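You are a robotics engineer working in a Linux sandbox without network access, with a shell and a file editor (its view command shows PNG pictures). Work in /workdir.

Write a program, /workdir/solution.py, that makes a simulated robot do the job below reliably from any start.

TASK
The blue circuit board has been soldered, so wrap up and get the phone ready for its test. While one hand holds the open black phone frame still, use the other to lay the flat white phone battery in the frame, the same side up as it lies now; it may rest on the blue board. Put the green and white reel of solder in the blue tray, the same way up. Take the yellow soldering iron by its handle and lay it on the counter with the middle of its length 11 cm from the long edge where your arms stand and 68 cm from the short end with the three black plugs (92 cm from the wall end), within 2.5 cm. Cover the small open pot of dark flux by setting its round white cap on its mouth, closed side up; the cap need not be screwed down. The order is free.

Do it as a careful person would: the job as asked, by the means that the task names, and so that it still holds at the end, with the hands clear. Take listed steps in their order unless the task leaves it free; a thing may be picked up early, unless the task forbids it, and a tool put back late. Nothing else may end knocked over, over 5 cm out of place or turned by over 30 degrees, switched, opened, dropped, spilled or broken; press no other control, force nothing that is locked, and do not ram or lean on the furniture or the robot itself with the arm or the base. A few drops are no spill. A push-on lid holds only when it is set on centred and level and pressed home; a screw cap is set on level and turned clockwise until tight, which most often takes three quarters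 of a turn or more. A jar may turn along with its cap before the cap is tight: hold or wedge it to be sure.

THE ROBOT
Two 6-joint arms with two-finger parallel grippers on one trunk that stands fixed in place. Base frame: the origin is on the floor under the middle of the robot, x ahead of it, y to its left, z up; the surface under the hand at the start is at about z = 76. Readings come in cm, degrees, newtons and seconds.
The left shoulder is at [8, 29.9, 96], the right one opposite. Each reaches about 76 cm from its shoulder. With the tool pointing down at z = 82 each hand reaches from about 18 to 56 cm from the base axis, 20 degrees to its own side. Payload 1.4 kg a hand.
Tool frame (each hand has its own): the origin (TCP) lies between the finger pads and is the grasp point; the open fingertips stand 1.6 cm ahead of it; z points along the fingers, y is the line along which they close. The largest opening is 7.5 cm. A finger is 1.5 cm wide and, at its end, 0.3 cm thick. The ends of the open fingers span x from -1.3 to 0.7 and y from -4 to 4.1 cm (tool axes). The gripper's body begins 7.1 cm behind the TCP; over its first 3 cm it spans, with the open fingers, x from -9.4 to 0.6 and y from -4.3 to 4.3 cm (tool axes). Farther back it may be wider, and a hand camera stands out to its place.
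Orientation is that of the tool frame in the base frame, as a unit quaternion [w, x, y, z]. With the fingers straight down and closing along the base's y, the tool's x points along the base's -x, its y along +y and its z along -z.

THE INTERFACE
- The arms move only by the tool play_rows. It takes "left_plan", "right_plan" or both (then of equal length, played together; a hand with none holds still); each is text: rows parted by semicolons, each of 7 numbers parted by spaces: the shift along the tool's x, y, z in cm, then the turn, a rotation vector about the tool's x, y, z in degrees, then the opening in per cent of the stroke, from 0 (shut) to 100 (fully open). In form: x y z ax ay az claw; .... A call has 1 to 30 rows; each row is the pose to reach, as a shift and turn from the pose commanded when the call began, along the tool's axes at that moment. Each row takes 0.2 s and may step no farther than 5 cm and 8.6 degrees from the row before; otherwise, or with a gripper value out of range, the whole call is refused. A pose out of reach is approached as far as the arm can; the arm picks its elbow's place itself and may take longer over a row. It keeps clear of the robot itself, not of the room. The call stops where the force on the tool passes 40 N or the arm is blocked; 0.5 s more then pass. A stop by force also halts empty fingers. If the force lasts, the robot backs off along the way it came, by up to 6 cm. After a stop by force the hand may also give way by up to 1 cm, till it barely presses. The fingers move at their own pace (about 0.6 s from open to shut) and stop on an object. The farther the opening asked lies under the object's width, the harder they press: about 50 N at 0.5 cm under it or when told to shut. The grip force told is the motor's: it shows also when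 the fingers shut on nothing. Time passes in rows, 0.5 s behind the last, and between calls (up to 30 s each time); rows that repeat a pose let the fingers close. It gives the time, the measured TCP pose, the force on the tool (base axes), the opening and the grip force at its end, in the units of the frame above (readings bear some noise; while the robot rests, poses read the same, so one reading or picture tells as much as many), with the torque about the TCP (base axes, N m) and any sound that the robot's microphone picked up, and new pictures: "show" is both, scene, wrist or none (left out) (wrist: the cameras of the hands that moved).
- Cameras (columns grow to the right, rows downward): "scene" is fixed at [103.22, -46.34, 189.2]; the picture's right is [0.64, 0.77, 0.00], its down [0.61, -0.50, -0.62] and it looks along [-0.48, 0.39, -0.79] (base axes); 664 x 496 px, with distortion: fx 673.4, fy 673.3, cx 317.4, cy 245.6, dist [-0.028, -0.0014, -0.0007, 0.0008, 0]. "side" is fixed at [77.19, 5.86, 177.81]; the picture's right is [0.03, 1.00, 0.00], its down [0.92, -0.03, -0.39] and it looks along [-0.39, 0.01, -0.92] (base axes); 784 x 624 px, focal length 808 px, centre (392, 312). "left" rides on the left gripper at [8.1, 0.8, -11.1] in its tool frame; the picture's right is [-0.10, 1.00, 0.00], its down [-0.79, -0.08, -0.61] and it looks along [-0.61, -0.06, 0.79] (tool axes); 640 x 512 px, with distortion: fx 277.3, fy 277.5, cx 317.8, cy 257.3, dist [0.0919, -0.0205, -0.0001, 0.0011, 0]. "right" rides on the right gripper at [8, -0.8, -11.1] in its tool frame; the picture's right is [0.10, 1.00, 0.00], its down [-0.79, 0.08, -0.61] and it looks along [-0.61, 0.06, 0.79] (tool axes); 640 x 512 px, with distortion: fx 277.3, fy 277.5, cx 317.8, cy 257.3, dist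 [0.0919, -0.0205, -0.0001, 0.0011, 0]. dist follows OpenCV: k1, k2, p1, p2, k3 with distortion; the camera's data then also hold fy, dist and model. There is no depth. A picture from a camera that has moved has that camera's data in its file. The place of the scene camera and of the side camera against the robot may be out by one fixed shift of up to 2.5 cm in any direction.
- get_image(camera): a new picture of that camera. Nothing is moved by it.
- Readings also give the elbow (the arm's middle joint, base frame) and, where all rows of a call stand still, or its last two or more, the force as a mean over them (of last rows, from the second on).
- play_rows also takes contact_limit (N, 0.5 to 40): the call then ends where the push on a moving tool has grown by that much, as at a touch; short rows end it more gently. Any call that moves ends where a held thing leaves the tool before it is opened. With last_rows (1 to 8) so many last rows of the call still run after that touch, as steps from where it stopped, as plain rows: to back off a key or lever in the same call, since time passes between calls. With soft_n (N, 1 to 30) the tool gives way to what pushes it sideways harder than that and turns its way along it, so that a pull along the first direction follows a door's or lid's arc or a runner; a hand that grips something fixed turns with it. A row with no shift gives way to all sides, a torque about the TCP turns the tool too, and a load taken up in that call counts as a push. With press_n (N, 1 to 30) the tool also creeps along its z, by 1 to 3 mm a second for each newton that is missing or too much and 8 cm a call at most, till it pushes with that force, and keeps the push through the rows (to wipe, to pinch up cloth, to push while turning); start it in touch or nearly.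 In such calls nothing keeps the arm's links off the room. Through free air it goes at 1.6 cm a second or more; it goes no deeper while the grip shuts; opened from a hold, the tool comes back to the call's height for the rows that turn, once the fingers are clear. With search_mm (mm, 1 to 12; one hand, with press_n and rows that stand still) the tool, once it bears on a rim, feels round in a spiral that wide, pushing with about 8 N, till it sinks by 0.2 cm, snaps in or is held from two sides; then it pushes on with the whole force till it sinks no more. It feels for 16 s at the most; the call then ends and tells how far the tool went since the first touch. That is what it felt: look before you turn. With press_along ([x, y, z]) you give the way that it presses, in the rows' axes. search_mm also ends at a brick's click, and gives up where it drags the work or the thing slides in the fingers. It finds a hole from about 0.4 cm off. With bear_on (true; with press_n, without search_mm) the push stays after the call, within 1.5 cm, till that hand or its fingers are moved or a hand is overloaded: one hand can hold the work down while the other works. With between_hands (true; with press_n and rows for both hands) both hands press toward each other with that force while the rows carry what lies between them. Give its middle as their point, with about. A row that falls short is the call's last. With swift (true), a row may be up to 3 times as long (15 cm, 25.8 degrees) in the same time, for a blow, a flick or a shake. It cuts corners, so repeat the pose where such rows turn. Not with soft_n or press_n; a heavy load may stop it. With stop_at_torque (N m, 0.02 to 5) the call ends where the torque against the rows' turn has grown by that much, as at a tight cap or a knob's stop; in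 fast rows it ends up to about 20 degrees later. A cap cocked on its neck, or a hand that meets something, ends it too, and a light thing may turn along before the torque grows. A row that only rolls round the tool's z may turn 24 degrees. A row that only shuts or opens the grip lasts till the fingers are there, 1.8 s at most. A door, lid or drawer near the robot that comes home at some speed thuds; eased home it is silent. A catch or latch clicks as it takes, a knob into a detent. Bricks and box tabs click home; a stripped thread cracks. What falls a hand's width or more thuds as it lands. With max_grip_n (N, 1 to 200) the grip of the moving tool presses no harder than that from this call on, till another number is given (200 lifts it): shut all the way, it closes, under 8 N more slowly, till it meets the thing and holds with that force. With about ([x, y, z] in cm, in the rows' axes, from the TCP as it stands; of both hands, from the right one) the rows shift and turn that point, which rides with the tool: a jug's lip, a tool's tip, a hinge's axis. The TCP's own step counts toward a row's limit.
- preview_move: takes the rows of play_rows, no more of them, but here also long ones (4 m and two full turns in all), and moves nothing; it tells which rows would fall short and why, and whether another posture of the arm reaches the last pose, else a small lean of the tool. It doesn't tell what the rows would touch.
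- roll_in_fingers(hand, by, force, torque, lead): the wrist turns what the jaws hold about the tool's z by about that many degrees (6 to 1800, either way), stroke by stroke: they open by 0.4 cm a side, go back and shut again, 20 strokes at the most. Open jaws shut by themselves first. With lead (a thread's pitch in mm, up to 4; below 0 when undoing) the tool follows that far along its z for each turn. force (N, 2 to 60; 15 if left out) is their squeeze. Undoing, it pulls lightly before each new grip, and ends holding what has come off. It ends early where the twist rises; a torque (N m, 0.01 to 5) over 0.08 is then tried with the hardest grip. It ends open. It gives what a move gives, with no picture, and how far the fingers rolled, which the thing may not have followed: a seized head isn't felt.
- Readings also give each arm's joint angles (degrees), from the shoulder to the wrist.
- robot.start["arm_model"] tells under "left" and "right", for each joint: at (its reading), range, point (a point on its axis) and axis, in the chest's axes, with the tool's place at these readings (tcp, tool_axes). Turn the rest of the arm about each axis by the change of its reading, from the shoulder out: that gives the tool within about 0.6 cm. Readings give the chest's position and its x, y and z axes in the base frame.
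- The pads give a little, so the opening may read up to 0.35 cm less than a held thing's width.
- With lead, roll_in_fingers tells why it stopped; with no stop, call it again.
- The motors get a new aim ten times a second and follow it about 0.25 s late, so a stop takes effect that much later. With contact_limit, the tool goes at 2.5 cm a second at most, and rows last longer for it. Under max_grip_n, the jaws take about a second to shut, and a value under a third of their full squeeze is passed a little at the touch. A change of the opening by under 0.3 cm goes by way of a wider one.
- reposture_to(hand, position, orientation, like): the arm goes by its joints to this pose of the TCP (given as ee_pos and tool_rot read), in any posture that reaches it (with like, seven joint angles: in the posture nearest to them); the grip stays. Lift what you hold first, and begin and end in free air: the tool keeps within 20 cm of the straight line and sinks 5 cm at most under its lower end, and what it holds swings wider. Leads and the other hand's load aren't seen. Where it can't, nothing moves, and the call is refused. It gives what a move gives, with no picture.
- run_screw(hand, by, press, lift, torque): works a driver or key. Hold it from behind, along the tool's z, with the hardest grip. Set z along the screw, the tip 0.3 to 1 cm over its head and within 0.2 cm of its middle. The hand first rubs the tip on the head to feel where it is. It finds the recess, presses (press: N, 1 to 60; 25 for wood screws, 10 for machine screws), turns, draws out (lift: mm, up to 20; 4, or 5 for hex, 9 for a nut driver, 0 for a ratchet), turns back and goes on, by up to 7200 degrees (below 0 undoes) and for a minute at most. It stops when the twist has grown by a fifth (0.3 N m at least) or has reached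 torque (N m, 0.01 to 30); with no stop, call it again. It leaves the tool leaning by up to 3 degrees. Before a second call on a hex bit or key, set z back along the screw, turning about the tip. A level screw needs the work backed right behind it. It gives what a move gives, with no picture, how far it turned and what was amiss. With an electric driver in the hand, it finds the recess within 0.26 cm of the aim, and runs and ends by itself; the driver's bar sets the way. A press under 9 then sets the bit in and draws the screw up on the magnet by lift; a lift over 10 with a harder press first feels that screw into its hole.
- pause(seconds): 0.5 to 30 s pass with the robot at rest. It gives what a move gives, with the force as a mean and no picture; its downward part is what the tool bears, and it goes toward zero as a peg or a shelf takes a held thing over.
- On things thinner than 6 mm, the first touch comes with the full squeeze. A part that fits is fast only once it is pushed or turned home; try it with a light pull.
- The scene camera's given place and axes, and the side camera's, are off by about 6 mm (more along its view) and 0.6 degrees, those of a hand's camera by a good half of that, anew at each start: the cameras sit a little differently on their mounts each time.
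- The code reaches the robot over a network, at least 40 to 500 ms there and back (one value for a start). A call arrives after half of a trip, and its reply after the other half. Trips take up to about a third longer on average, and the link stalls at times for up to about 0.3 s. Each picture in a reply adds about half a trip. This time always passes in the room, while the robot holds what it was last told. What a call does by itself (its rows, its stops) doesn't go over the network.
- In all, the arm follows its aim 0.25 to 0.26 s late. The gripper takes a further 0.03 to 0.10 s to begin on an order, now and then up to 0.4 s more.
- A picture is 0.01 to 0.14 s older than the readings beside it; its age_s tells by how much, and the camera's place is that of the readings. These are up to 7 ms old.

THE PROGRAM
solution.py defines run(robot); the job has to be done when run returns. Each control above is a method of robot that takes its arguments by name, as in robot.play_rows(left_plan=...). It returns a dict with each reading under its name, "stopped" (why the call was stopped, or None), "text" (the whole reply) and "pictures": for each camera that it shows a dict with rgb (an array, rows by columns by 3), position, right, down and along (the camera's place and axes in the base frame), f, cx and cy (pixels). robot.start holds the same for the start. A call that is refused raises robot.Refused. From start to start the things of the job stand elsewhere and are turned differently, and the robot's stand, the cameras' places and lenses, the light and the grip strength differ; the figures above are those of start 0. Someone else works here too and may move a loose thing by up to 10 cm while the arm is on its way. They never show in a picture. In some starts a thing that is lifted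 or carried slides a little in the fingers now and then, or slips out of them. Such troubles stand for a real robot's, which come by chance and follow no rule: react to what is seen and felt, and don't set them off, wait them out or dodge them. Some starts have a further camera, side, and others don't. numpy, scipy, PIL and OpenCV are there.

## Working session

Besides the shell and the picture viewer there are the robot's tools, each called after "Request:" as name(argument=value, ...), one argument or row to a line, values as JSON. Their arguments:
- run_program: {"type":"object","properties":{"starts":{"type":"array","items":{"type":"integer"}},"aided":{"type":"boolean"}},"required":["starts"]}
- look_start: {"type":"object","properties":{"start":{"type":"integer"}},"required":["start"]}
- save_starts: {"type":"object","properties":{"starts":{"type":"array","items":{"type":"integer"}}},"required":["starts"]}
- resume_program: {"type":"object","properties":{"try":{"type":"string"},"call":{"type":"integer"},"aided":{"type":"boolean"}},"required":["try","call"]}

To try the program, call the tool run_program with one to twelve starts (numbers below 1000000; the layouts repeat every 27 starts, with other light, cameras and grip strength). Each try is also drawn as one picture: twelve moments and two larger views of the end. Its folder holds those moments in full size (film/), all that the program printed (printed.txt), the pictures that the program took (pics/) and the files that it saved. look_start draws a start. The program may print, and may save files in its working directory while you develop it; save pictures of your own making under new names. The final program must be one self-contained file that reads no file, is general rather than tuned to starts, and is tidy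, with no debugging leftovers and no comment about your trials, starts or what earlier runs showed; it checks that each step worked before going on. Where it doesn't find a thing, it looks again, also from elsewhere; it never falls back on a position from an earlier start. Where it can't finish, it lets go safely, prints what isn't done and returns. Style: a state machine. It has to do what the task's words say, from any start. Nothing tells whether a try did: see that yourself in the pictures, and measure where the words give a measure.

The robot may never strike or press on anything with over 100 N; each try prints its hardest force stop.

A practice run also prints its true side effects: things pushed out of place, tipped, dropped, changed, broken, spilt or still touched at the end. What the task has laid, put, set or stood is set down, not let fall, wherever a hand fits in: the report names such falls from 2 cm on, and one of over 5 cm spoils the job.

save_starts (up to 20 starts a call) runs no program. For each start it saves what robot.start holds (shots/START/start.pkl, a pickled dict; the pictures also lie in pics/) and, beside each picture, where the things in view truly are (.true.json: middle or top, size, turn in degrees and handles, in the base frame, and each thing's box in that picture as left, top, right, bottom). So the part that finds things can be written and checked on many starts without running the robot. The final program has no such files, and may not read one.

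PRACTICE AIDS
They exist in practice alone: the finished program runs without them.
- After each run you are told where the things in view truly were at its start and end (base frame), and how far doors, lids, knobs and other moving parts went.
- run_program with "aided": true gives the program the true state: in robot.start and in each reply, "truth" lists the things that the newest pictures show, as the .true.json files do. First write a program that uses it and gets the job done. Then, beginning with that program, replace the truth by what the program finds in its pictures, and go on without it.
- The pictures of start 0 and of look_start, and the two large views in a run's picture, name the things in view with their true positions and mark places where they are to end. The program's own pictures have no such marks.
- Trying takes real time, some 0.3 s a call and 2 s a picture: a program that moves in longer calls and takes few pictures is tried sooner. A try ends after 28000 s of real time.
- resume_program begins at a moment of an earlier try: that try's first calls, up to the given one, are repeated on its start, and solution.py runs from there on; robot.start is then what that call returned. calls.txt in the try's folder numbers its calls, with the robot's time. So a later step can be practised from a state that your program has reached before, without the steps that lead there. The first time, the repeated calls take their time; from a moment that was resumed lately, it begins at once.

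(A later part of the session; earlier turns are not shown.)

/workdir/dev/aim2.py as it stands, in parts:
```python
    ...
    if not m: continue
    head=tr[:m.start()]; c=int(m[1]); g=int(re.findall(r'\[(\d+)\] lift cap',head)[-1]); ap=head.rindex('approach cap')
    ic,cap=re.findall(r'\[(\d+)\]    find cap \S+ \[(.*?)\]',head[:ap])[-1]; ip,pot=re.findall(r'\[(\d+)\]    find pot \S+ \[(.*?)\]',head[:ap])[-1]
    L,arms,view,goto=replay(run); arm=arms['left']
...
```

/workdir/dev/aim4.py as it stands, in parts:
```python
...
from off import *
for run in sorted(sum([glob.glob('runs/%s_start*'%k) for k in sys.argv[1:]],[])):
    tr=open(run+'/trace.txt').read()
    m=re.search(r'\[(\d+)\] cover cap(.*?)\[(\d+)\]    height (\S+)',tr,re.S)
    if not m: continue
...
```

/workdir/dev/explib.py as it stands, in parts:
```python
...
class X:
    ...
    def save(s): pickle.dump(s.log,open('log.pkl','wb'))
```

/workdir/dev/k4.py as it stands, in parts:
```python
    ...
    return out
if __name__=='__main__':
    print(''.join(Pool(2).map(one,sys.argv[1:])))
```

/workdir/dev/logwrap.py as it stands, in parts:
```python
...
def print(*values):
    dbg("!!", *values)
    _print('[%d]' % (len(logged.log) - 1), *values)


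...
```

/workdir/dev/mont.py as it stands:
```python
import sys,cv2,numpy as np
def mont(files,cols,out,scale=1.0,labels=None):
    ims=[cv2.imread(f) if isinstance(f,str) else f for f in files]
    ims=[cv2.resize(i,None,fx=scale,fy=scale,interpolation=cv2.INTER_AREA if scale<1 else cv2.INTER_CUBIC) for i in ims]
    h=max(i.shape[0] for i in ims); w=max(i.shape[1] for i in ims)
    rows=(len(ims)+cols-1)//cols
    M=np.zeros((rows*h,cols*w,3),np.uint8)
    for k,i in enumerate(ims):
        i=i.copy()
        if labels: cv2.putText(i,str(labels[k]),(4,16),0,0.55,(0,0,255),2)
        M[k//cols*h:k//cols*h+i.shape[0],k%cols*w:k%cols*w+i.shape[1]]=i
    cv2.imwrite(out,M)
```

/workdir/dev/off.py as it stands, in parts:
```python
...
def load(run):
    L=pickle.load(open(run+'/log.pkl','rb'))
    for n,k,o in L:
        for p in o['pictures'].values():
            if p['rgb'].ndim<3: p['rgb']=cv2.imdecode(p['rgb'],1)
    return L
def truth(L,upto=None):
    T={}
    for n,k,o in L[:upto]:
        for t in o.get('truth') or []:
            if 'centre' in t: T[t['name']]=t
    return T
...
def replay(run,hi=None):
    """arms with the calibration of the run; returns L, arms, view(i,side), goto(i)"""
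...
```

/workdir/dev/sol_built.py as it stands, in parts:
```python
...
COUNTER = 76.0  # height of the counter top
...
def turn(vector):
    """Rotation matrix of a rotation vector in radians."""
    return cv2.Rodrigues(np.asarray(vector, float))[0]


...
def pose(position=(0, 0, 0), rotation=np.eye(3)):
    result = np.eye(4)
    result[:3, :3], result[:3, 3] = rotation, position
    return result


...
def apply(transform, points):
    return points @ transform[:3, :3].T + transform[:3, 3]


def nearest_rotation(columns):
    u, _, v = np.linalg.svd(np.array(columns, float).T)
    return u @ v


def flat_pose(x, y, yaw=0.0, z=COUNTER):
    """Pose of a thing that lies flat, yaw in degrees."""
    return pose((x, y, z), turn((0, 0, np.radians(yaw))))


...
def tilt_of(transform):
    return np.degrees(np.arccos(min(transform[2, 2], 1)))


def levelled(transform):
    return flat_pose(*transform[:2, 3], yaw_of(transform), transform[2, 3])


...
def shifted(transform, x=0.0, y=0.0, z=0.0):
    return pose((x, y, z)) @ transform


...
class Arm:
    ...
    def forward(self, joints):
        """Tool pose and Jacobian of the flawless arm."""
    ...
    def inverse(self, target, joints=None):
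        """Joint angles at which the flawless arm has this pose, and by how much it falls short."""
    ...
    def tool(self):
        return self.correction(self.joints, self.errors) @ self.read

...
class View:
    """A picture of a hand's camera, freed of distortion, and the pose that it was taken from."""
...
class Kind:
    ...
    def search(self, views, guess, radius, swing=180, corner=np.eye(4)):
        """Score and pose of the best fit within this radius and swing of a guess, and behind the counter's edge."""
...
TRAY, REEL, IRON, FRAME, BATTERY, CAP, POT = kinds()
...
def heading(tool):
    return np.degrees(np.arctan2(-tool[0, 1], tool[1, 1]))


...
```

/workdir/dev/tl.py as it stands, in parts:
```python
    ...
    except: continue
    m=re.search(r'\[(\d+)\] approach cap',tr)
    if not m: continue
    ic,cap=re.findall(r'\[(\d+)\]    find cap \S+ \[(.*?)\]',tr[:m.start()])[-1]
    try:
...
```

```bash
cd /workdir && python3 - <<'EOF'
from PIL import Image, ImageDraw
import json
ids=[224,235,243,263]
W=Image.new('RGB',(1280,1024))
for i,n in enumerate(ids):
    im=Image.open(f'runs/042_start1028/pics/{n}_left.png').convert('RGB')
    im=im.crop((160,150,480,406)).resize((640,512),Image.LANCZOS); ImageDraw.Draw(im).text((5,5),str(n),fill='red')
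    W.paste(im,(640*(i%2),512*(i//2)))
W.save('dev/m1028.png')
print(open('runs/042_start1028/pics/243_left.json').read()[:600])
EOF
ls runs/042_start1028/pics | sed -n '120,160p' | tr '\n' ' '
```

```text
{"position": [46.13, 24.59, 91.68], "right": [-0.3041, 0.9522, 0.028], "down": [0.3956, 0.0995, 0.913], "along": [0.8666, 0.2887, -0.407], "f": 277.3, "cx": 317.8, "cy": 257.3, "fy": 277.5, "dist": [0.0919, -0.0205, -0.0001, 0.0011, 0], "model": "radial", "age_s": 0.094}
274_left.png 274_right.json 274_right.png 276_left.json 276_left.png 276_right.json 276_right.png 278_left.json 278_left.png 278_right.json 278_right.png 280_left.json 280_left.png 280_right.json 280_right.png 283_left.json 283_left.png 283_right.json 283_right.png 285_left.json 285_left.png 285_right.json 285_right.png 288_left.json 288_left.png 290_left.json 290_left.png 295_left.json 295_left.png 295_right.json 295_right.png 297_left.json 297_left.png 297_right.json 297_right.png 299_left.json 299_left.png 299_right.json 299_right.png 301_left.json 301_left.png 
```

View /workdir/dev/m1028.png

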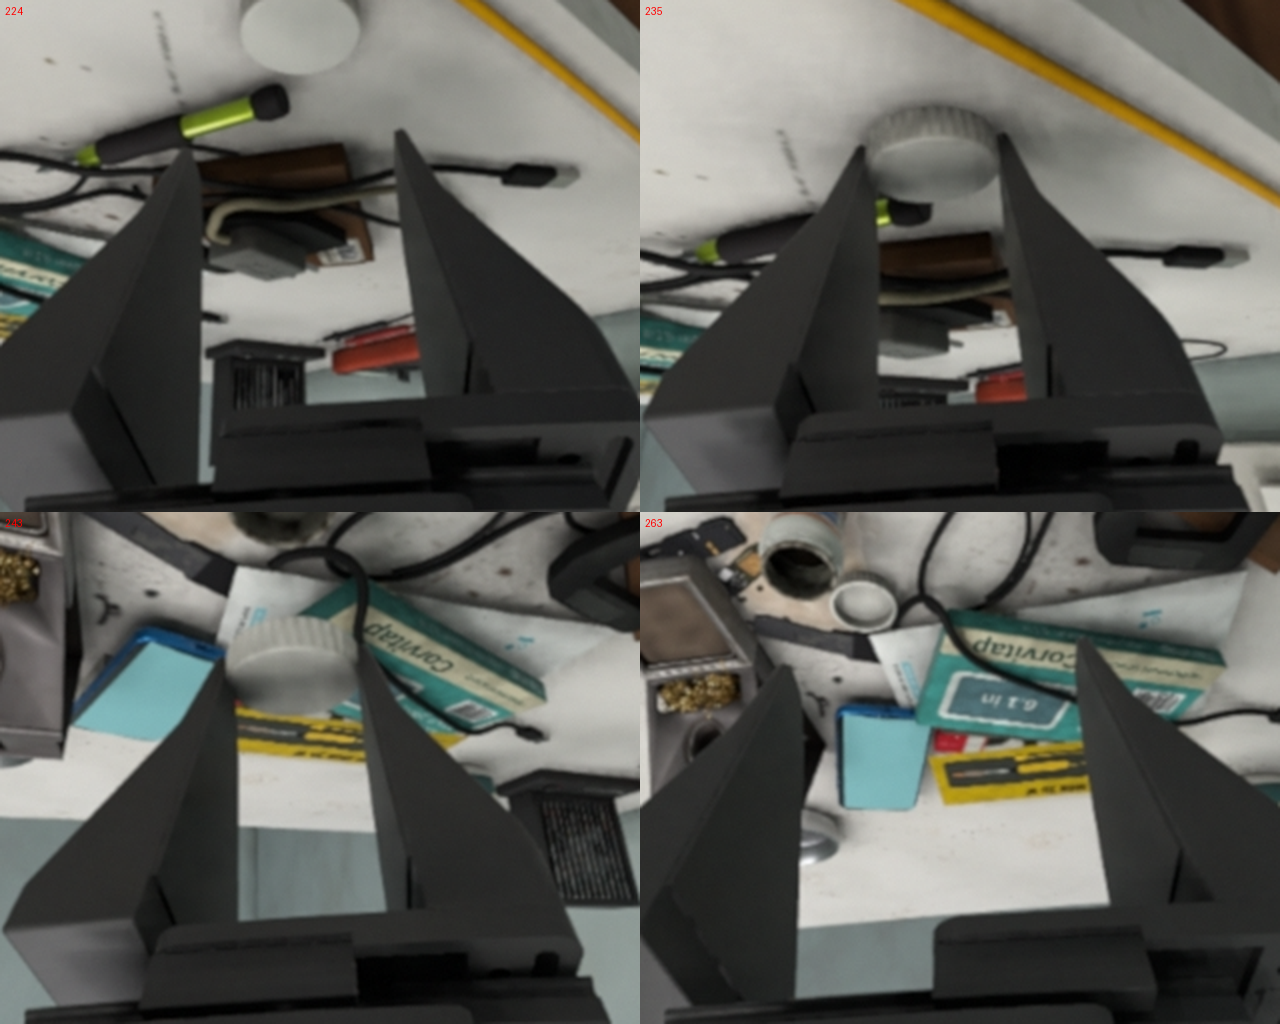

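```bash
cd /workdir && cat > solution.py <<'EOF'
import cv2
def run(robot):
    s = robot.start
    print({k: s[k] for k in ("time", "left_ee_pos", "left_tool_rot", "left_finger_gap", "left_wrist_force")})
    r = robot.get_image(camera="left")
    for t in r["truth"]:
        if "flux pot" in t["name"]: print({k: v for k, v in t.items() if k != "box"})
    cv2.imwrite("look.png", r["pictures"]["left"]["rgb"][..., ::-1])
EOF
```

```text
(no output)
```

Request:
resume_program(
  try="042_start1028",
  call=216,
  aided=true,
)

```text
start 1028: the program ran to its end; ended at 375 s after 1 calls; force stops 0; side effects: flux pot/cap is still touched; picture: runs/044_start1028/film.png
truly, at the start (base frame, cm): phone frame middle [49.5, 13.5, 76.3], turned -92.0 degrees; white phone battery middle [47.5, 26.1, 76.3], turned 16.0 degrees; solder reel middle [46.7, -42.7, 77.5], turned -72.0 degrees; blue parts tray top [45.5, -17.0, 76.3], turned -90.0 degrees; yellow soldering iron middle [58.3, 5.1, 77.1], turned 121.0 degrees; repair counter top [54.0, 18.0, 76.0], turned -90.0 degrees; white flux pot cap middle [44.8, 39.0, 76.5], turned -90.0 degrees; small flux pot middle [57.2, 28.1, 78.3], turned 16.0 degrees; blue parts tray middle [45.5, -17.0, 76.8], turned -90.0 degrees; blue circuit board middle [50.1, 14.9, 76.4], turned -94.0 degrees; yellow cord middle [46.9, 34.0, 76.7]; tiny port board middle [54.3, 16.3, 76.1], turned -90.0 degrees; metal shield plate middle [55.2, -12.5, 76.5], turned -128.0 degrees; black speaker module middle [58.5, 21.8, 76.2], turned -77.0 degrees; glass screen guard middle [56.7, -12.0, 76.1], turned -151.0 degrees; green precision screwdriver middle [53.0, 38.2, 76.6], turned -25.0 degrees
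truly, at the end (base frame, cm): phone frame middle [49.7, 13.7, 76.3], turned -91.0 degrees; white phone battery middle [49.7, 15.0, 76.7], turned -91.0 degrees; solder reel middle [44.6, -17.1, 77.9], turned -72.0 degrees; blue parts tray top [45.5, -17.0, 76.3], turned -90.0 degrees; yellow soldering iron middle [51.2, -3.3, 77.1], turned -173.0 degrees; repair counter top [54.0, 18.0, 76.0], turned -90.0 degrees; white flux pot cap middle [57.9, 28.3, 81.4], turned -107.0 degrees; small flux pot middle [57.2, 28.1, 78.3], turned 16.0 degrees; burnt flux crumb middle [53.2, 28.2, 76.1], turned -90.0 degrees; green charging board middle [60.2, 23.7, 76.1], turned -58.0 degrees; black speaker module middle [58.5, 21.8, 76.2], turned -77.0 degrees; burnt flux crumb middle [61.5, 23.9, 76.1], turned -40.0 degrees; burnt flux crumb middle [62.0, 22.7, 76.1], turned -70.0 degrees; black antenna cover middle [65.5, 26.1, 76.2], turned -117.0 degrees; burnt brown sponge middle [62.0, 19.1, 77.0]; thin black wire middle [57.8, 38.2, 76.2]
truly, parts that move: warmer key slides from 0 (shut) to 2 (open) mm: -0 at the start, -0 to -0 on the way, -0 at the end; top steel drawer slides from 0 (shut) to 465 (open) mm: 0 at the start, 0 to 0 on the way, 0 at the end
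{'time': 374.6, 'left_ee_pos': [57.51, 28.27, 82.1], 'left_tool_rot': [0.229, -0.185, 0.955, 0.041], 'left_finger_gap': 3.37, 'left_wrist_force': [-0.9, -0.9, 1.2]}
{'name': 'white flux pot cap', 'centre': [57.9, 28.3, 81.4], 'size': [3.5, 3.4, 1.0], 'yaw': -107.0, 'tilt': 4, 'foot_top_z': [80.8, 82.0]}
{'name': 'small flux pot', 'centre': [57.2, 28.1, 78.3], 'size': [3.1, 3.1, 4.7], 'yaw': 16.0, 'tilt': 0, 'foot_top_z': [76.0, 80.7]}
```

```bash
cd /workdir && python3 - <<'EOF'
import sys; sys.path.insert(0,'dev')
from off import *
L=pickle.load(open('runs/043_start1028/log.pkl','rb'))
for i in range(202,221):
    o=L[i][2]
    t={x['name']:x for x in o.get('truth',[])}
    c=t.get('white flux pot cap',{})
    print(i,o['time'],o['left_ee_pos'],o['left_tool_rot'],c.get('centre'),c.get('tilt'),np.array(o['left_joint angles'] if 'left_joint angles' in o else o['left_joints']))
EOF
cat dev/parts/20_arm.py | sed -n 76,160p
```

```text
202 358.5 [44.41, 38.59, 77.24] [0.218, -0.225, 0.948, 0.052] [44.8, 39.0, 76.5] 0 [-11.3  30.3   0.  118.9   5.7  96.7  13.9]
203 361.7 [44.5, 38.71, 77.24] [0.219, -0.226, 0.948, 0.054] [44.9, 38.9, 76.5] 0 [-11.4  30.4   0.  118.7   5.7  96.9  13.9]
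204 362.8 [44.5, 38.71, 77.24] [0.218, -0.226, 0.948, 0.054] [44.9, 38.9, 76.5] 0 [-11.4  30.4   0.  118.7   5.7  96.9  13.9]
205 363.9 [44.5, 38.74, 77.28] [0.218, -0.226, 0.948, 0.054] [44.9, 38.9, 76.5] 0 [-11.4  30.4   0.  118.6   5.8  96.9  13.9]
206 365.0 [44.33, 38.68, 77.33] [0.213, -0.226, 0.949, 0.054] [44.7, 38.9, 76.5] 1 [-11.4  30.4   0.  118.3   6.8  96.9  13.9]
207 366.1 [44.3, 38.66, 77.65] [0.212, -0.226, 0.949, 0.053] [44.6, 38.9, 76.8] 1 [-11.4  29.8   0.  118.2   7.5  96.8  13.9]
208 367.1 [44.4, 38.61, 78.36] [0.218, -0.226, 0.948, 0.053] [44.7, 38.9, 77.5] 0 [-11.3  28.6   0.  118.2   8.2  96.9  13.9]
209 368.7 [44.13, 38.56, 84.31] [0.212, -0.225, 0.95, 0.054] [44.4, 38.8, 83.5] 1 [-11.3  20.6   0.  113.5  21.6  96.9  14. ]
210 371.2 [57.18, 28.26, 85.54] [0.234, -0.06, 0.97, 0.011] [57.5, 28.2, 84.7] 2 [ 2.5 42.6  0.  76.  34.5 94.1  8.7]
211 372.2 [57.19, 28.16, 85.53] [0.234, -0.06, 0.97, 0.012] [57.5, 28.2, 84.7] 2 [ 2.6 42.6  0.  76.  34.5 94.1  8.7]
212 374.2 [57.11, 28.11, 84.46] [0.226, -0.058, 0.972, 0.013] [57.5, 28.2, 83.6] 1 [ 2.7 44.   0.  75.9 34.2 94.2  8.6]
213 375.2 [57.37, 28.13, 84.05] [0.232, -0.059, 0.971, 0.012] [57.8, 28.1, 83.2] 2 [ 2.7 44.3  0.  76.6 32.5 94.   8.6]
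214 376.3 [56.72, 28.06, 83.25] [0.223, -0.054, 0.973, 0.011] [57.1, 28.1, 82.4] 1 [ 2.7 44.3  0.  78.2 32.  93.7  8.2]
215 377.4 [56.64, 28.12, 82.78] [0.219, -0.054, 0.974, 0.011] [57.0, 28.1, 81.9] 0 [ 2.7 44.9  0.  78.1 32.  93.7  8.2]
216 378.4 [57.01, 28.04, 82.63] [0.226, -0.055, 0.973, 0.01] [57.4, 28.1, 81.7] 1 [ 2.7 45.2  0.  78.2 30.8 93.8  8.3]
217 379.4 [57.12, 28.29, 82.39] [0.227, -0.057, 0.972, 0.011] [57.5, 28.1, 81.5] 1 [ 2.5 45.5  0.  78.2 30.2 93.8  8.3]
218 380.5 [56.95, 28.18, 82.1] [0.226, -0.055, 0.973, 0.01] [57.3, 28.1, 81.2] 1 [ 2.6 45.4  0.  79.  29.8 93.8  8.3]
219 382.1 [56.94, 28.17, 82.08] [0.226, -0.055, 0.973, 0.01] [57.2, 28.1, 80.7] 0 [ 2.6 45.4  0.  79.  29.8 93.8  8.3]
220 383.8 [56.93, 28.17, 82.06] [0.225, -0.056, 0.973, 0.011] [57.2, 28.1, 80.7] 0 [ 2.6 45.5  0.  79.  29.8 93.8  8.3]
    """Distance in cm and angle in degrees between two poses."""
    return (np.linalg.norm(end[:3, 3] - start[:3, 3]),
            np.degrees(np.linalg.norm(turn_vector(start[:3, :3].T @ end[:3, :3]))))


# ---------------------------------------------------------------- the arms

class Arm:
    """Kinematics of one arm, with the errors that part its readings from its true pose."""

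    # One standard deviation of: joint offsets, shift and tilt of the arm's foot, shift and tilt of the camera.
    SPREAD = np.r_[np.radians([1, 0.7, 0.7, 2.5, 2.5, 2.5]), [0.7] * 3, np.radians([0.5] * 3),
                   [0.25, 0.25, 0.4], np.radians([0.4] * 3)]
    PLAY = np.radians([0.14, 0, 0, 0.06, 0.05, 0])  # how far each link trails its motor, either way

    def __init__(self, side, start):
        model = start["arm_model"][side]
        chest = np.array(start["chest position"], float)
        self.side = side
        self.region = (28, 78, -25, 62) if side == "left" else (28, 78, -82, 25)  # of the counter that it can see
        self.used = [i for i, axis in enumerate(model["axis"]) if any(axis)]
        self.zero = np.radians(model["at"])[self.used]
        self.limits = np.radians(model["range"])[self.used]
        self.axes = np.array(model["axis"])[self.used]
        self.axes /= np.linalg.norm(self.axes, axis=1, keepdims=True)
        self.points = np.array(model["point"])[self.used] + chest
        self.home = pose(model["tcp"] + chest, nearest_rotation(model["tool_axes"]))
        self.errors = np.zeros(len(self.SPREAD))
        self.opening, self.joints = 100.0, np.radians(start[side + "_joint angles"])[self.used]
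        self.update(start)

    def update(self, reply):
        w, *vector = reply[self.side + "_tool_rot"]
        angle = 2 * np.arctan2(np.linalg.norm(vector), w)
        motors = np.radians(reply[self.side + "_joint angles"])[self.used]
        self.joints = np.clip(self.joints, motors - self.PLAY, motors + self.PLAY)
        self.backlash = self.forward(self.joints)[0] @ np.linalg.inv(self.forward(motors)[0])
        rotation = turn(np.array(vector) * angle / np.linalg.norm(vector))
        self.read = self.backlash @ pose(reply[self.side + "_ee_pos"], rotation)
        self.gap = reply[self.side + "_finger_gap"]
        self.force = np.array(reply[self.side + "_wrist_force"])  # DBG

    def forward(self, joints):
        """Tool pose and Jacobian of the flawless arm."""
        chain, axes, points = np.eye(4), [], []
        for axis, point, angle in zip(self.axes, self.points, joints - self.zero):
            axes.append(chain[:3, :3] @ axis)
            points.append(apply(chain, point))
            chain = chain @ pose_about(point, axis * angle)
        tool = chain @ self.home
        return tool, np.vstack([np.cross(axes, tool[:3, 3] - np.array(points)).T, np.transpose(axes)])

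    def inverse(self, target, joints=None):
        """Joint angles at which the flawless arm has this pose, and by how much it falls short."""
        joints = np.radians([0, 45, 70, 50, 90, 0]) if joints is None else joints
        weight = np.array([1, 1, 1, 20, 20, 20])
        for _ in range(25):
            tool, jacobian = self.forward(joints)
            miss = weight * np.r_[target[:3, 3] - tool[:3, 3], turn_vector(target[:3, :3] @ tool[:3, :3].T)]
            if np.linalg.norm(miss) < 1e-3:
                break
            jacobian = jacobian * weight[:, None]
            step = np.linalg.solve(jacobian.T @ jacobian + 0.3 * np.eye(6), jacobian.T @ miss)
            joints = np.clip(joints + step * min(1, 0.5 / np.abs(step).max()), *self.limits.T)
        return joints, np.linalg.norm(miss)

    def foot(self, errors):
        return shifted(pose_about(self.points[1], errors[9:12]), *errors[6:9])

    def correction(self, joints, errors):
        """The transform that takes a pose as read to the true one."""
        return self.foot(errors) @ self.forward(joints + errors[:6])[0] @ np.linalg.inv(self.forward(joints)[0])

    @property
    def tool(self):
        return self.correction(self.joints, self.errors) @ self.read

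    def joints_for(self, target, near=None):
        """Joint readings at which the tool truly has this pose, and by how much it falls short."""
        joints, short = self.inverse(np.linalg.inv(self.foot(self.errors)) @ target, near)
        return joints - self.errors[:6], short

    def reading_for(self, target):
        """The pose that is read when the tool truly has this one."""
        return np.linalg.inv(self.correction(self.joints_for(target)[0], self.errors)) @ target
```

Request:
resume_program(
  try="042_start1028",
  call=215,
  aided=true,
)

```text
start 1028: the program ran to its end; ended at 374 s after 1 calls; force stops 0; side effects: flux pot/cap is still touched; picture: runs/045_start1028/film.png
truly, at the start (base frame, cm): phone frame middle [49.5, 13.5, 76.3], turned -92.0 degrees; white phone battery middle [47.5, 26.1, 76.3], turned 16.0 degrees; solder reel middle [46.7, -42.7, 77.5], turned -72.0 degrees; blue parts tray top [45.5, -17.0, 76.3], turned -90.0 degrees; yellow soldering iron middle [58.3, 5.1, 77.1], turned 121.0 degrees; repair counter top [54.0, 18.0, 76.0], turned -90.0 degrees; white flux pot cap middle [44.8, 39.0, 76.5], turned -90.0 degrees; small flux pot middle [57.2, 28.1, 78.3], turned 16.0 degrees; blue parts tray middle [45.5, -17.0, 76.8], turned -90.0 degrees; blue circuit board middle [50.1, 14.9, 76.4], turned -94.0 degrees; yellow cord middle [46.9, 34.0, 76.7]; tiny port board middle [54.3, 16.3, 76.1], turned -90.0 degrees; metal shield plate middle [55.2, -12.5, 76.5], turned -128.0 degrees; black speaker module middle [58.5, 21.8, 76.2], turned -77.0 degrees; glass screen guard middle [56.7, -12.0, 76.1], turned -151.0 degrees; green precision screwdriver middle [53.0, 38.2, 76.6], turned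 -25.0 degrees
truly, at the end (base frame, cm): phone frame middle [49.7, 13.7, 76.3], turned -91.0 degrees; white phone battery middle [49.7, 15.0, 76.7], turned -91.0 degrees; solder reel middle [44.6, -17.1, 77.9], turned -72.0 degrees; blue parts tray top [45.5, -17.0, 76.3], turned -90.0 degrees; yellow soldering iron middle [51.2, -3.3, 77.1], turned -173.0 degrees; repair counter top [54.0, 18.0, 76.0], turned -90.0 degrees; white flux pot cap middle [57.8, 28.3, 81.6], turned -107.0 degrees; small flux pot middle [57.2, 28.1, 78.3], turned 16.0 degrees; burnt flux crumb middle [53.2, 28.2, 76.1], turned -90.0 degrees; green charging board middle [60.2, 23.7, 76.1], turned -58.0 degrees; black speaker module middle [58.5, 21.8, 76.2], turned -77.0 degrees; burnt flux crumb middle [61.5, 23.9, 76.1], turned -40.0 degrees; burnt flux crumb middle [62.0, 22.7, 76.1], turned -70.0 degrees; black antenna cover middle [65.5, 26.1, 76.2], turned -117.0 degrees; burnt brown sponge middle [62.0, 19.1, 77.0]; thin black wire middle [57.8, 38.2, 76.2]
truly, parts that move: warmer key slides from 0 (shut) to 2 (open) mm: -0 at the start, -0 to -0 on the way, -0 at the end; top steel drawer slides from 0 (shut) to 465 (open) mm: 0 at the start, 0 to 0 on the way, 0 at the end
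{'time': 373.5, 'left_ee_pos': [57.46, 28.25, 82.51], 'left_tool_rot': [0.229, -0.184, 0.955, 0.041], 'left_finger_gap': 3.37, 'left_wrist_force': [-1.0, -0.9, 1.6]}
{'name': 'white flux pot cap', 'centre': [57.8, 28.3, 81.7], 'size': [3.5, 3.4, 1.0], 'yaw': -107.0, 'tilt': 4, 'foot_top_z': [81.1, 82.4]}
{'name': 'small flux pot', 'centre': [57.2, 28.1, 78.3], 'size': [3.1, 3.1, 4.7], 'yaw': 16.0, 'tilt': 0, 'foot_top_z': [76.0, 80.7]}
```

```bash
cd /workdir && cp dev/bak/b20/solution_final.py solution.py && cat dev/off.py && python3 - <<'EOF'
import json,numpy as np
for run,ids in (('042_start1028',(214,216,218,220,224,235,243)),):
    for n in ids:
        j=json.load(open(f'runs/{run}/pics/{n}_left.json')); a=j['along']
        print(n,j['position'],'pitch',np.degrees(np.arcsin(a[2])).round(1),'yaw',np.degrees(np.arctan2(a[1],a[0])).round(1))
import glob
for f in sorted(glob.glob('runs/043_start1028/pics/2[0-4]*_left.json')):
    j=json.load(open(f)); a=j['along']
    print(f[-13:-10],j['position'],'pitch',np.degrees(np.arcsin(a[2])).round(1),'yaw',np.degrees(np.arctan2(a[1],a[0])).round(1))
EOF
```

```text
import sys,pickle,time,glob,os,importlib.util
import numpy as np,cv2
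np.set_printoptions(precision=2,suppress=True,linewidth=220)
src=''.join(open(f).read() for f in sorted(glob.glob('/workdir/dev/parts/*.py')))
open('/workdir/dev/sol_built.py','w').write(src+'\ndef dbg(*v): pass\n')
sys.path.insert(0,'/workdir/dev')
from sol_built import *
import sol_built as S
from mont import mont
def load(run):
    L=pickle.load(open(run+'/log.pkl','rb'))
    for n,k,o in L:
        for p in o['pictures'].values():
            if p['rgb'].ndim<3: p['rgb']=cv2.imdecode(p['rgb'],1)
    return L
def truth(L,upto=None):
    T={}
    for n,k,o in L[:upto]:
        for t in o.get('truth') or []:
            if 'centre' in t: T[t['name']]=t
    return T
def mkviews(L,lo=1,hi=None,arms=None):
    arms=arms or {s:Arm(s,L[0][2]) for s in('left','right')};V=[]
    for i,(n,k,o) in list(enumerate(L))[:hi]:
        if 'left_ee_pos' in o:
            for a in arms.values(): a.update(o)
        if i>=lo:
            for c,p in o['pictures'].items():
                if c in arms: V.append(View(arms[c],p));V[-1].i=i
    return arms,V
def u8(rgb): return np.uint8(np.clip(rgb[...,::-1]*210,0,255)).copy()
import re,ast
def replay(run,hi=None):
    """arms with the calibration of the run; returns L, arms, view(i,side), goto(i)"""
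    L=load(run);arms={s:Arm(s,L[0][2]) for s in('left','right')}
    m=re.findall(r'errors (\[.*?\]) (\[.*?\])',open(run+('/trace.txt' if os.path.exists(run+'/trace.txt') else '/printed.txt')).read())[-1]
    for a,e in zip(arms.values(),m): a.errors=np.array(ast.literal_eval(e))
    states=[]
    for n,k,o in L:
        if 'left_ee_pos' in o:
            for a in arms.values(): a.update(o)
        states.append([{q:getattr(a,q) for q in('joints','backlash','read','gap','force')} for a in arms.values()])
    def goto(i):
        for a,st in zip(arms.values(),states[i]): a.__dict__.update(st)
    def view(i,side=None):
        goto(i);c=[c for c in L[i][2]['pictures'] if c in arms and (side is None or c[0]==side[0])][0]
        v=View(arms[c],L[i][2]['pictures'][c]);v.i=i;return v
    return L,arms,view,goto
214 [43.68, 36.07, 98.01] pitch -38.1 yaw -8.9
216 [42.87, 24.36, 97.42] pitch -38.8 yaw -11.0
218 [36.59, 44.67, 98.3] pitch -51.9 yaw 2.8
220 [39.52, 33.17, 98.1] pitch -54.2 yaw 2.0
224 [35.37, 31.0, 87.83] pitch -25.7 yaw 38.5
235 [35.63, 31.23, 83.45] pitch -25.3 yaw 38.0
243 [46.13, 24.59, 91.68] pitch -24.0 yaw 18.4
210 [42.5, 24.56, 98.69] pitch -44.1 yaw -29.9
212 [38.46, 13.23, 97.85] pitch -45.8 yaw -28.4
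216 [43.78, 35.96, 97.74] pitch -37.7 yaw -9.3
218 [42.85, 24.64, 97.02] pitch -39.1 yaw -10.4
220 [36.79, 44.17, 98.75] pitch -52.1 yaw 2.7
222 [39.48, 33.31, 97.83] pitch -53.8 yaw 2.0
226 [33.53, 34.2, 87.76] pitch -25.7 yaw 23.7
237 [33.47, 33.97, 83.61] pitch -26.2 yaw 23.1
245 [45.1, 27.51, 91.67] pitch -25.1 yaw 3.1
```

```bash
cd /workdir && cat > dev/rb.py <<'EOF'
import sys,json; sys.path.insert(0,'dev')
from off import *
cv2.setNumThreads(2)
L,arms,view,goto=replay('runs/043_start1028'); arm=arms['left']; deverr=arm.errors.copy()
def cam(p): return pose(p['position'],nearest_rotation([p[k] for k in('right','down','along')]))
def toolread(o):
    w,*v=o['left_tool_rot']; return pose(o['left_ee_pos'],turn(np.array(v)*2*np.arctan2(np.linalg.norm(v),w)/np.linalg.norm(v)))
pics=[i for i,(n,k,o) in enumerate(L) if 'left' in o['pictures']]
mount=np.linalg.inv(toolread(L[pics[3]][2]))@cam(L[pics[3]][2]['pictures']['left'])
def failed(n,like):
    j=json.load(open(f'runs/042_start1028/pics/{n:03d}_left.json')); j['rgb']=cv2.imread(f'runs/042_start1028/pics/{n:03d}_left.png')[...,::-1].copy()
    goto(like); o=L[like][2]
    motors0=np.radians(o['left_joint angles'])[arm.used]; lagj=arm.joints-motors0
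    t=cam(j)@np.linalg.inv(mount)
    dq=arm.inverse(t,motors0)[0]-arm.inverse(toolread(o),motors0)[0]
    motors=motors0+dq; arm.joints=motors+lagj
    arm.backlash=arm.forward(arm.joints)[0]@np.linalg.inv(arm.forward(motors)[0]); arm.read=arm.backlash@t
    return View(arm,j)
print(pics[:10],pics[-16:])
def chain(vp,vc,tg,name):
    out={}
    for kind,vs,g in((POT,vp,(58.1,28.5)),(CAP,vc,(45.4,39.4))):
        s,p=kind.search(vs,flat_pose(*g),13)
        sight=p[:3,3]+(0,0,kind.height)-np.mean([v.camera[:3,3] for v in vs],0)
        q=shifted(levelled(p),*sight*(COUNTER-p[2,3])/sight[2]); out[kind]=q
        print(name,kind.name,round(s,2),p[:3,3],'tilt',round(tilt_of(p),1),p[:2,2],'->',q[:3,3])
    inh=np.linalg.inv(tg)@out[CAP]; print(name,'tool at grasp',tg[:3,3],'in hand',inh[:3,3])
    return out,inh
goto(204); tg=arm.tool
chain([view(184,'l'),view(186,'l')],[view(188,'l'),view(190,'l')],tg,'dev')
v=failed(235,204); tg=arm.tool
out,inh=chain([failed(214,184),failed(216,186)],[failed(218,188),failed(220,190)],tg,'failed')
v=failed(243,211); inh[1,3]=0; print('cap predicted at carry',(arm.tool@inh)[:3,3],tilt_of(arm.tool@inh))
EOF
python3 dev/rb.py
```

```text
[0, 4, 6, 8, 10, 12, 14, 16, 18, 21] [159, 179, 181, 184, 186, 188, 190, 193, 204, 211, 229, 231, 234, 236, 244, 246]
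dev pot 0.78 [58.14 28.53 76.17] tilt 0.0 [ 0. -0.] -> [58.28 28.52 76.  ]
dev cap 0.63 [45.43 39.41 76.33] tilt 5.1 [ 0.09 -0.01] -> [45.54 39.42 76.  ]
dev tool at grasp [45.19 39.17 77.94] in hand [0.54 0.04 1.92]
failed pot 0.8 [58.14 28.51 76.18] tilt 0.0 [0. 0.] -> [58.29 28.49 76.  ]
failed cap 0.73 [45.46 39.4  76.23] tilt 4.9 [ 0.08 -0.02] -> [45.54 39.41 76.  ]
failed tool at grasp [45.89 39.12 77.96] in hand [0.99 0.48 1.68]
cap predicted at carry [58.63 28.89 84.52] 1.4763804997997916
```

```bash
cd /workdir && cat >> dev/rb.py <<'EOF'
print('----')
def at(pos,rot,like):
    goto(like); o=L[like][2]; motors0=np.radians(o['left_joint angles'])[arm.used]; lagj=arm.joints-motors0
    t=toolread({'left_ee_pos':pos,'left_tool_rot':rot})
    a,b=arm.inverse(t,motors0),arm.inverse(toolread(o),motors0)
    motors=motors0+a[0]-b[0]; arm.joints=motors+lagj; print('joints',np.degrees(motors),a[1],b[1])
    arm.backlash=arm.forward(arm.joints)[0]@np.linalg.inv(arm.forward(motors)[0]); arm.read=arm.backlash@t
    return arm.tool
off=np.array([1.09,0.41,0])
t=at([57.51,28.27,82.1],[0.229,-0.185,0.955,0.041],218); print('failed release tool',t[:3,3],heading(t),'true in hand',apply(np.linalg.inv(t),np.array([57.9,28.3,81.4-.475])+off))
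goto(218); t=arm.tool; print('dev release tool',t[:3,3],heading(t),'true in hand',apply(np.linalg.inv(t),np.array([57.3,28.1,81.2-.475])+off))
for n,like in((224,193),(235,204),(243,211)):
    j=json.load(open(f'runs/042_start1028/pics/{n:03d}_left.json')); r=cam(j)@np.linalg.inv(mount)
    failed(n,like); t=arm.tool; print(n,'read',r[:3,3],'tool',t[:3,3],heading(t),'lean',np.degrees(np.arcsin(-t[2,0])),'roll',np.degrees(np.arcsin(t[2,1])),np.degrees(arm.joints))
    goto(like); t=arm.tool; print('  dev read',toolread(L[like][2])[:3,3],'tool',t[:3,3],heading(t),'lean',np.degrees(np.arcsin(-t[2,0])),'roll',np.degrees(np.arcsin(t[2,1])),np.degrees(arm.joints))
print(mount[:3,3],np.degrees(deverr[:6]))
EOF
python3 dev/rb.py | sed -n '/----/,$p'
```

```text
----
joints [  3.6   47.03  76.03  32.29 101.03  23.2 ] 2.140591201198246e-05 0.00016022451534747586
failed release tool [58.34 28.66 82.8 ] 24.90627597650145 true in hand [ 0.39 -0.2   1.93]
dev release tool [57.74 28.56 82.77] 9.539899368515064 true in hand [ 0.41 -0.16  2.1 ]
224 read [44.78 38.48 81.52] tool [45.55 38.9  82.24] 45.16845754740865 lean 28.989709917672 roll -0.6623061013137378 [ -9.44  25.4  113.98  17.88 103.88  29.9 ]
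  dev read [44.54 39.11 81.5 ] tool [45.25 39.53 82.21] 30.552806353192413 lean 28.645250831985518 roll 0.019432778374831376 [-11.76  24.2  116.3   13.96  96.85  14.1 ]
235 read [45.15 38.65 77.23] tool [45.89 39.12 77.96] 44.77320706283551 lean 29.372808884652304 roll -0.8123621512962362 [ -9.73  31.78 116.2    8.6  103.77  29.23]
  dev read [44.5  38.71 77.24] tool [45.19 39.17 77.94] 29.90339605808786 lean 28.15343951653932 roll 0.21880649948896042 [-11.34  30.4  118.7    5.76  96.85  13.9 ]
243 read [57.72 28.43 85.74] tool [58.61 28.94 86.47] 25.865711436025116 lean 30.699507527518595 roll -1.444905312922768 [  3.16  43.69  73.7   36.37 101.11  23.67]
  dev read [57.19 28.16 85.53] tool [58.04 28.66 86.23] 10.313977642898427 lean 29.337664545010888 roll 0.056140615717980354 [ 2.46 42.6  76.   34.44 94.15  8.7 ]
[  7.91   0.81 -11.  ] [ 0.02  0.72  0.02 -2.04  2.1   2.48]
```

```bash
cd /workdir && cat > dev/aim5.py <<'EOF'
import sys; sys.path.insert(0,'dev')
from off import *
from multiprocessing import Pool
vec=lambda s:np.array([float(v) for v in s.split()])
cv2.setNumThreads(1)
def ground(kind,p,vs):
    sight=p[:3,3]+(0,0,kind.height)-np.mean([v.camera[:3,3] for v in vs],0)
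    return shifted(levelled(p),*sight*(COUNTER-p[2,3])/sight[2])
def one(run):
    try:
        tr=open(run+'/trace.txt').read()
        m=re.search(r'\[(\d+)\] cover cap(.*?)\[(\d+)\]    height (\S+)',tr,re.S)
        head=tr[:m.start()]; c=int(m[1]); g=int(re.findall(r'\[(\d+)\] lift cap',head)[-1]); ap=head.rindex('approach cap')
        pre=int(re.findall(r'\[(\d+)\]    height',head)[-1]); a=int(re.findall(r'\[(\d+)\] grasp cap',head)[-1])
        ic,cap=re.findall(r'\[(\d+)\]    find cap \S+ \[(.*?)\]',head[:ap])[-1]; ip,pot=re.findall(r'\[(\d+)\]    find pot \S+ \[(.*?)\]',head[:ap])[-1]
        L,arms,view,goto=replay(run); arm=arms['left']
        pics=[i for i,(n,k,o) in enumerate(L) if 'left' in o['pictures']]
        two=lambda i:[view(j,'left') for j in sorted({[p for p in pics if p<=i][-1], [p for p in pics if p<=i and L[p+1][1].get('show')!='wrist' and p<i][-1]})]
        vc,vp=two(int(ic)),two(int(ip))
        tool=lambda i:(goto(i),arm.tool)[1]
        T=lambda i,n:np.array([t['centre'] for t in L[i][2]['truth'] if t['name']==n][0])
        cap=CAP.search(vc,flat_pose(*vec(cap)[:2]),1)[1]; pot=flat_pose(*vec(pot)[:2],0,vec(pot)[2])
        d=dict(run=run,rawcap=cap,cap=ground(CAP,cap,vc),pot=ground(POT,pot,vp),tpre=tool(pre),tg=tool(g),tcar=tool(c),trel=tool(int(m[3])),
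               tcpre=truth(L,pre+1)['white flux pot cap']['centre'],tcg=T(g,'white flux pot cap'),tc=T(c,'white flux pot cap'),tp=T(c,'small flux pot'),
               va=view(a,'left'),vg=view(g,'left'),vcar=view(c,'left'))
        return d
    except Exception as e: print(run,repr(e))
if __name__=='__main__':
    runs=sorted(sum([glob.glob('runs/%s_start*'%k) for k in sys.argv[1:]],[]))
    D=[d for d in Pool(4).map(one,runs) if d]
    pickle.dump(D,open('dev/aim5.pkl','wb')); print(len(D))
EOF
nproc; free -g | head -2; time python3 dev/aim5.py '01[5-9]' '02[0-5]' 040 041 043 2>&1 | tail -30 | cut -c1-100; sed -n 70,119p dev/parts/30_view.py
```

```text
2
               total        used        free      shared  buff/cache   available
Mem:               3           0           3           0           0           3
runs/024_start34 AttributeError("'NoneType' object has no attribute 'start'")
runs/018_start23 AttributeError("'NoneType' object has no attribute 'start'")
74

    def settle(self):
        """Take over the arm's present calibration."""
        self.camera = self.camera_at(self.arm.errors)
        self.tool = self.arm.correction(self.joints, self.arm.errors) @ self.read_tool

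    def project(self, points, camera=None):
        camera = self.camera if camera is None else camera
        local = (points - camera[:3, 3]) @ camera[:3, :3] @ self.lens.T
        return local[..., :2] / np.maximum(local[..., 2:], 0.5)

    def hide(self, corners, margin=9):
        """Mark what lies behind this convex solid as unseen."""
        hull = cv2.convexHull(self.project(corners).astype(np.int32))
        cv2.fillConvexPoly(self.clear, hull, 0)
        cv2.polylines(self.clear, [hull], True, 0, 2 * margin)

    def sample(self, image, pixels):
        pixels = pixels.astype(np.float32).reshape(len(pixels), -1, 2)
        return cv2.remap(image, pixels, None, cv2.INTER_LINEAR)

    def from_above(self, grid, height=0.0):
        """The picture laid onto a level plane, and its pixels per cm there (0 where it shows nothing)."""
        position = self.camera[:3, 3]
        corner = np.r_[grid.origin, COUNTER + height] - position
        mapping = self.lens @ self.camera[:3, :3].T @ np.c_[(0, grid.step, 0), (grid.step, 0, 0), corner]
        rgb, clear = (cv2.warpPerspective(image, mapping, grid.shape[::-1], flags=kind | cv2.WARP_INVERSE_MAP)
                      for image, kind in ((self.rgb, cv2.INTER_LINEAR), (self.clear, cv2.INTER_NEAREST)))
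        x, y, drop = grid.x - np.float32(position[0]), grid.y - np.float32(position[1]), np.float32(-corner[2])
        along = self.camera[:3, 2].astype(np.float32)
        square = x * x + y * y + drop * drop
        ahead = x * along[0] + y * along[1] - drop * along[2] > 0
        return rgb, np.float32(self.lens[0, 0]) * drop / square * (clear & ahead & (square < (3.2 * drop) ** 2))

    def counter_colour(self):
        """The counter is the commonest bright thing in sight."""
        rgb, detail = self.from_above(Grid(*self.arm.region, 0.5))
        seen = rgb[detail > 0.25 * detail.max()] if detail.any() else self.rgb.reshape(-1, 3)
        least = seen.min(1)
        return np.median(seen[least >= np.percentile(least, 60)], axis=0) + 1


def mosaic(views, grid, height):
    """All views blended on a level plane, the sharpest counting most, and where any of them sees it."""
    total, weight = np.zeros((*grid.shape, 3), np.float32), np.zeros(grid.shape, np.float32)
    for view in views:
        rgb, detail = view.from_above(grid, height)
        total += rgb * detail[..., None] ** 3
        weight += detail ** 3
    return (total + 1e-3) / (weight[..., None] + 1e-3), weight > 2.5 ** 3
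real	0m46.476s
user	1m20.995s
sys	0m7.119s
```

```bash
cd /workdir && cat > dev/probe.py <<'EOF'
def run(robot):
    s = robot.start
    print({k: s[k] for k in ("time", "left_ee_pos", "left_tool_rot", "left_finger_gap", "left_wrist_force")})
    r = robot.get_image(camera="left")
    for t in r["truth"]:
        if "flux pot" in t["name"]: print({k: v for k, v in t.items() if k != "box"})
EOF
cp dev/probe.py solution.py
```

```text
(no output)
```

Request:
resume_program(
  try="042_start1028",
  call=200,
  aided=true,
)

```text
start 1028: the program ran to its end; ended at 353 s after 1 calls; force stops 0; side effects: none; picture: runs/046_start1028/film.png
truly, at the start (base frame, cm): phone frame middle [49.5, 13.5, 76.3], turned -92.0 degrees; white phone battery middle [47.5, 26.1, 76.3], turned 16.0 degrees; solder reel middle [46.7, -42.7, 77.5], turned -72.0 degrees; blue parts tray top [45.5, -17.0, 76.3], turned -90.0 degrees; yellow soldering iron middle [58.3, 5.1, 77.1], turned 121.0 degrees; repair counter top [54.0, 18.0, 76.0], turned -90.0 degrees; white flux pot cap middle [44.8, 39.0, 76.5], turned -90.0 degrees; small flux pot middle [57.2, 28.1, 78.3], turned 16.0 degrees; blue parts tray middle [45.5, -17.0, 76.8], turned -90.0 degrees; blue circuit board middle [50.1, 14.9, 76.4], turned -94.0 degrees; yellow cord middle [46.9, 34.0, 76.7]; tiny port board middle [54.3, 16.3, 76.1], turned -90.0 degrees; metal shield plate middle [55.2, -12.5, 76.5], turned -128.0 degrees; black speaker module middle [58.5, 21.8, 76.2], turned -77.0 degrees; glass screen guard middle [56.7, -12.0, 76.1], turned -151.0 degrees; green precision screwdriver middle [53.0, 38.2, 76.6], turned -25.0 degrees
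truly, at the end (base frame, cm): phone frame middle [49.7, 13.7, 76.3], turned -91.0 degrees; white phone battery middle [49.7, 15.0, 76.7], turned -91.0 degrees; solder reel middle [44.6, -17.1, 77.9], turned -72.0 degrees; blue parts tray top [45.5, -17.0, 76.3], turned -90.0 degrees; yellow soldering iron middle [51.2, -3.3, 77.1], turned -173.0 degrees; repair counter top [54.0, 18.0, 76.0], turned -90.0 degrees; white flux pot cap middle [44.8, 39.0, 76.5], turned -90.0 degrees; small flux pot middle [57.2, 28.1, 78.3], turned 16.0 degrees; yellow cord middle [47.6, 34.8, 76.7]; green precision screwdriver middle [53.0, 38.2, 76.6], turned -25.0 degrees; cream cord middle [51.6, 47.5, 77.4]; long black lead middle [55.5, 42.5, 76.8]; thin black wire middle [57.8, 38.2, 76.2]; burnt flux crumb middle [53.2, 28.2, 76.1], turned -90.0 degrees; grey adapter middle [56.8, 46.6, 78.8], turned -106.0 degrees; short black wire middle [58.8, 41.1, 76.2]
truly, parts that move: warmer key slides from 0 (shut) to 2 (open) mm: -0 at the start, -0 to -0 on the way, -0 at the end; top steel drawer slides from 0 (shut) to 465 (open) mm: 0 at the start, 0 to 0 on the way, 0 at the end
{'time': 352.8, 'left_ee_pos': [44.32, 38.54, 77.23], 'left_tool_rot': [0.201, -0.346, 0.912, 0.085], 'left_finger_gap': 5.29, 'left_wrist_force': [-6.6, -1.3, 7.5]}
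{'name': 'white flux pot cap', 'centre': [44.8, 39.0, 76.5], 'size': [3.5, 3.4, 1.0], 'yaw': -90.0, 'tilt': 0, 'foot_top_z': [76.0, 76.9]}
{'name': 'small flux pot', 'centre': [57.2, 28.1, 78.3], 'size': [3.1, 3.1, 4.7], 'yaw': 16.0, 'tilt': 0, 'foot_top_z': [76.0, 80.7]}
```

```bash
cd /workdir && cp dev/bak/b20/solution_final.py solution.py
```

```text
(no output)
```

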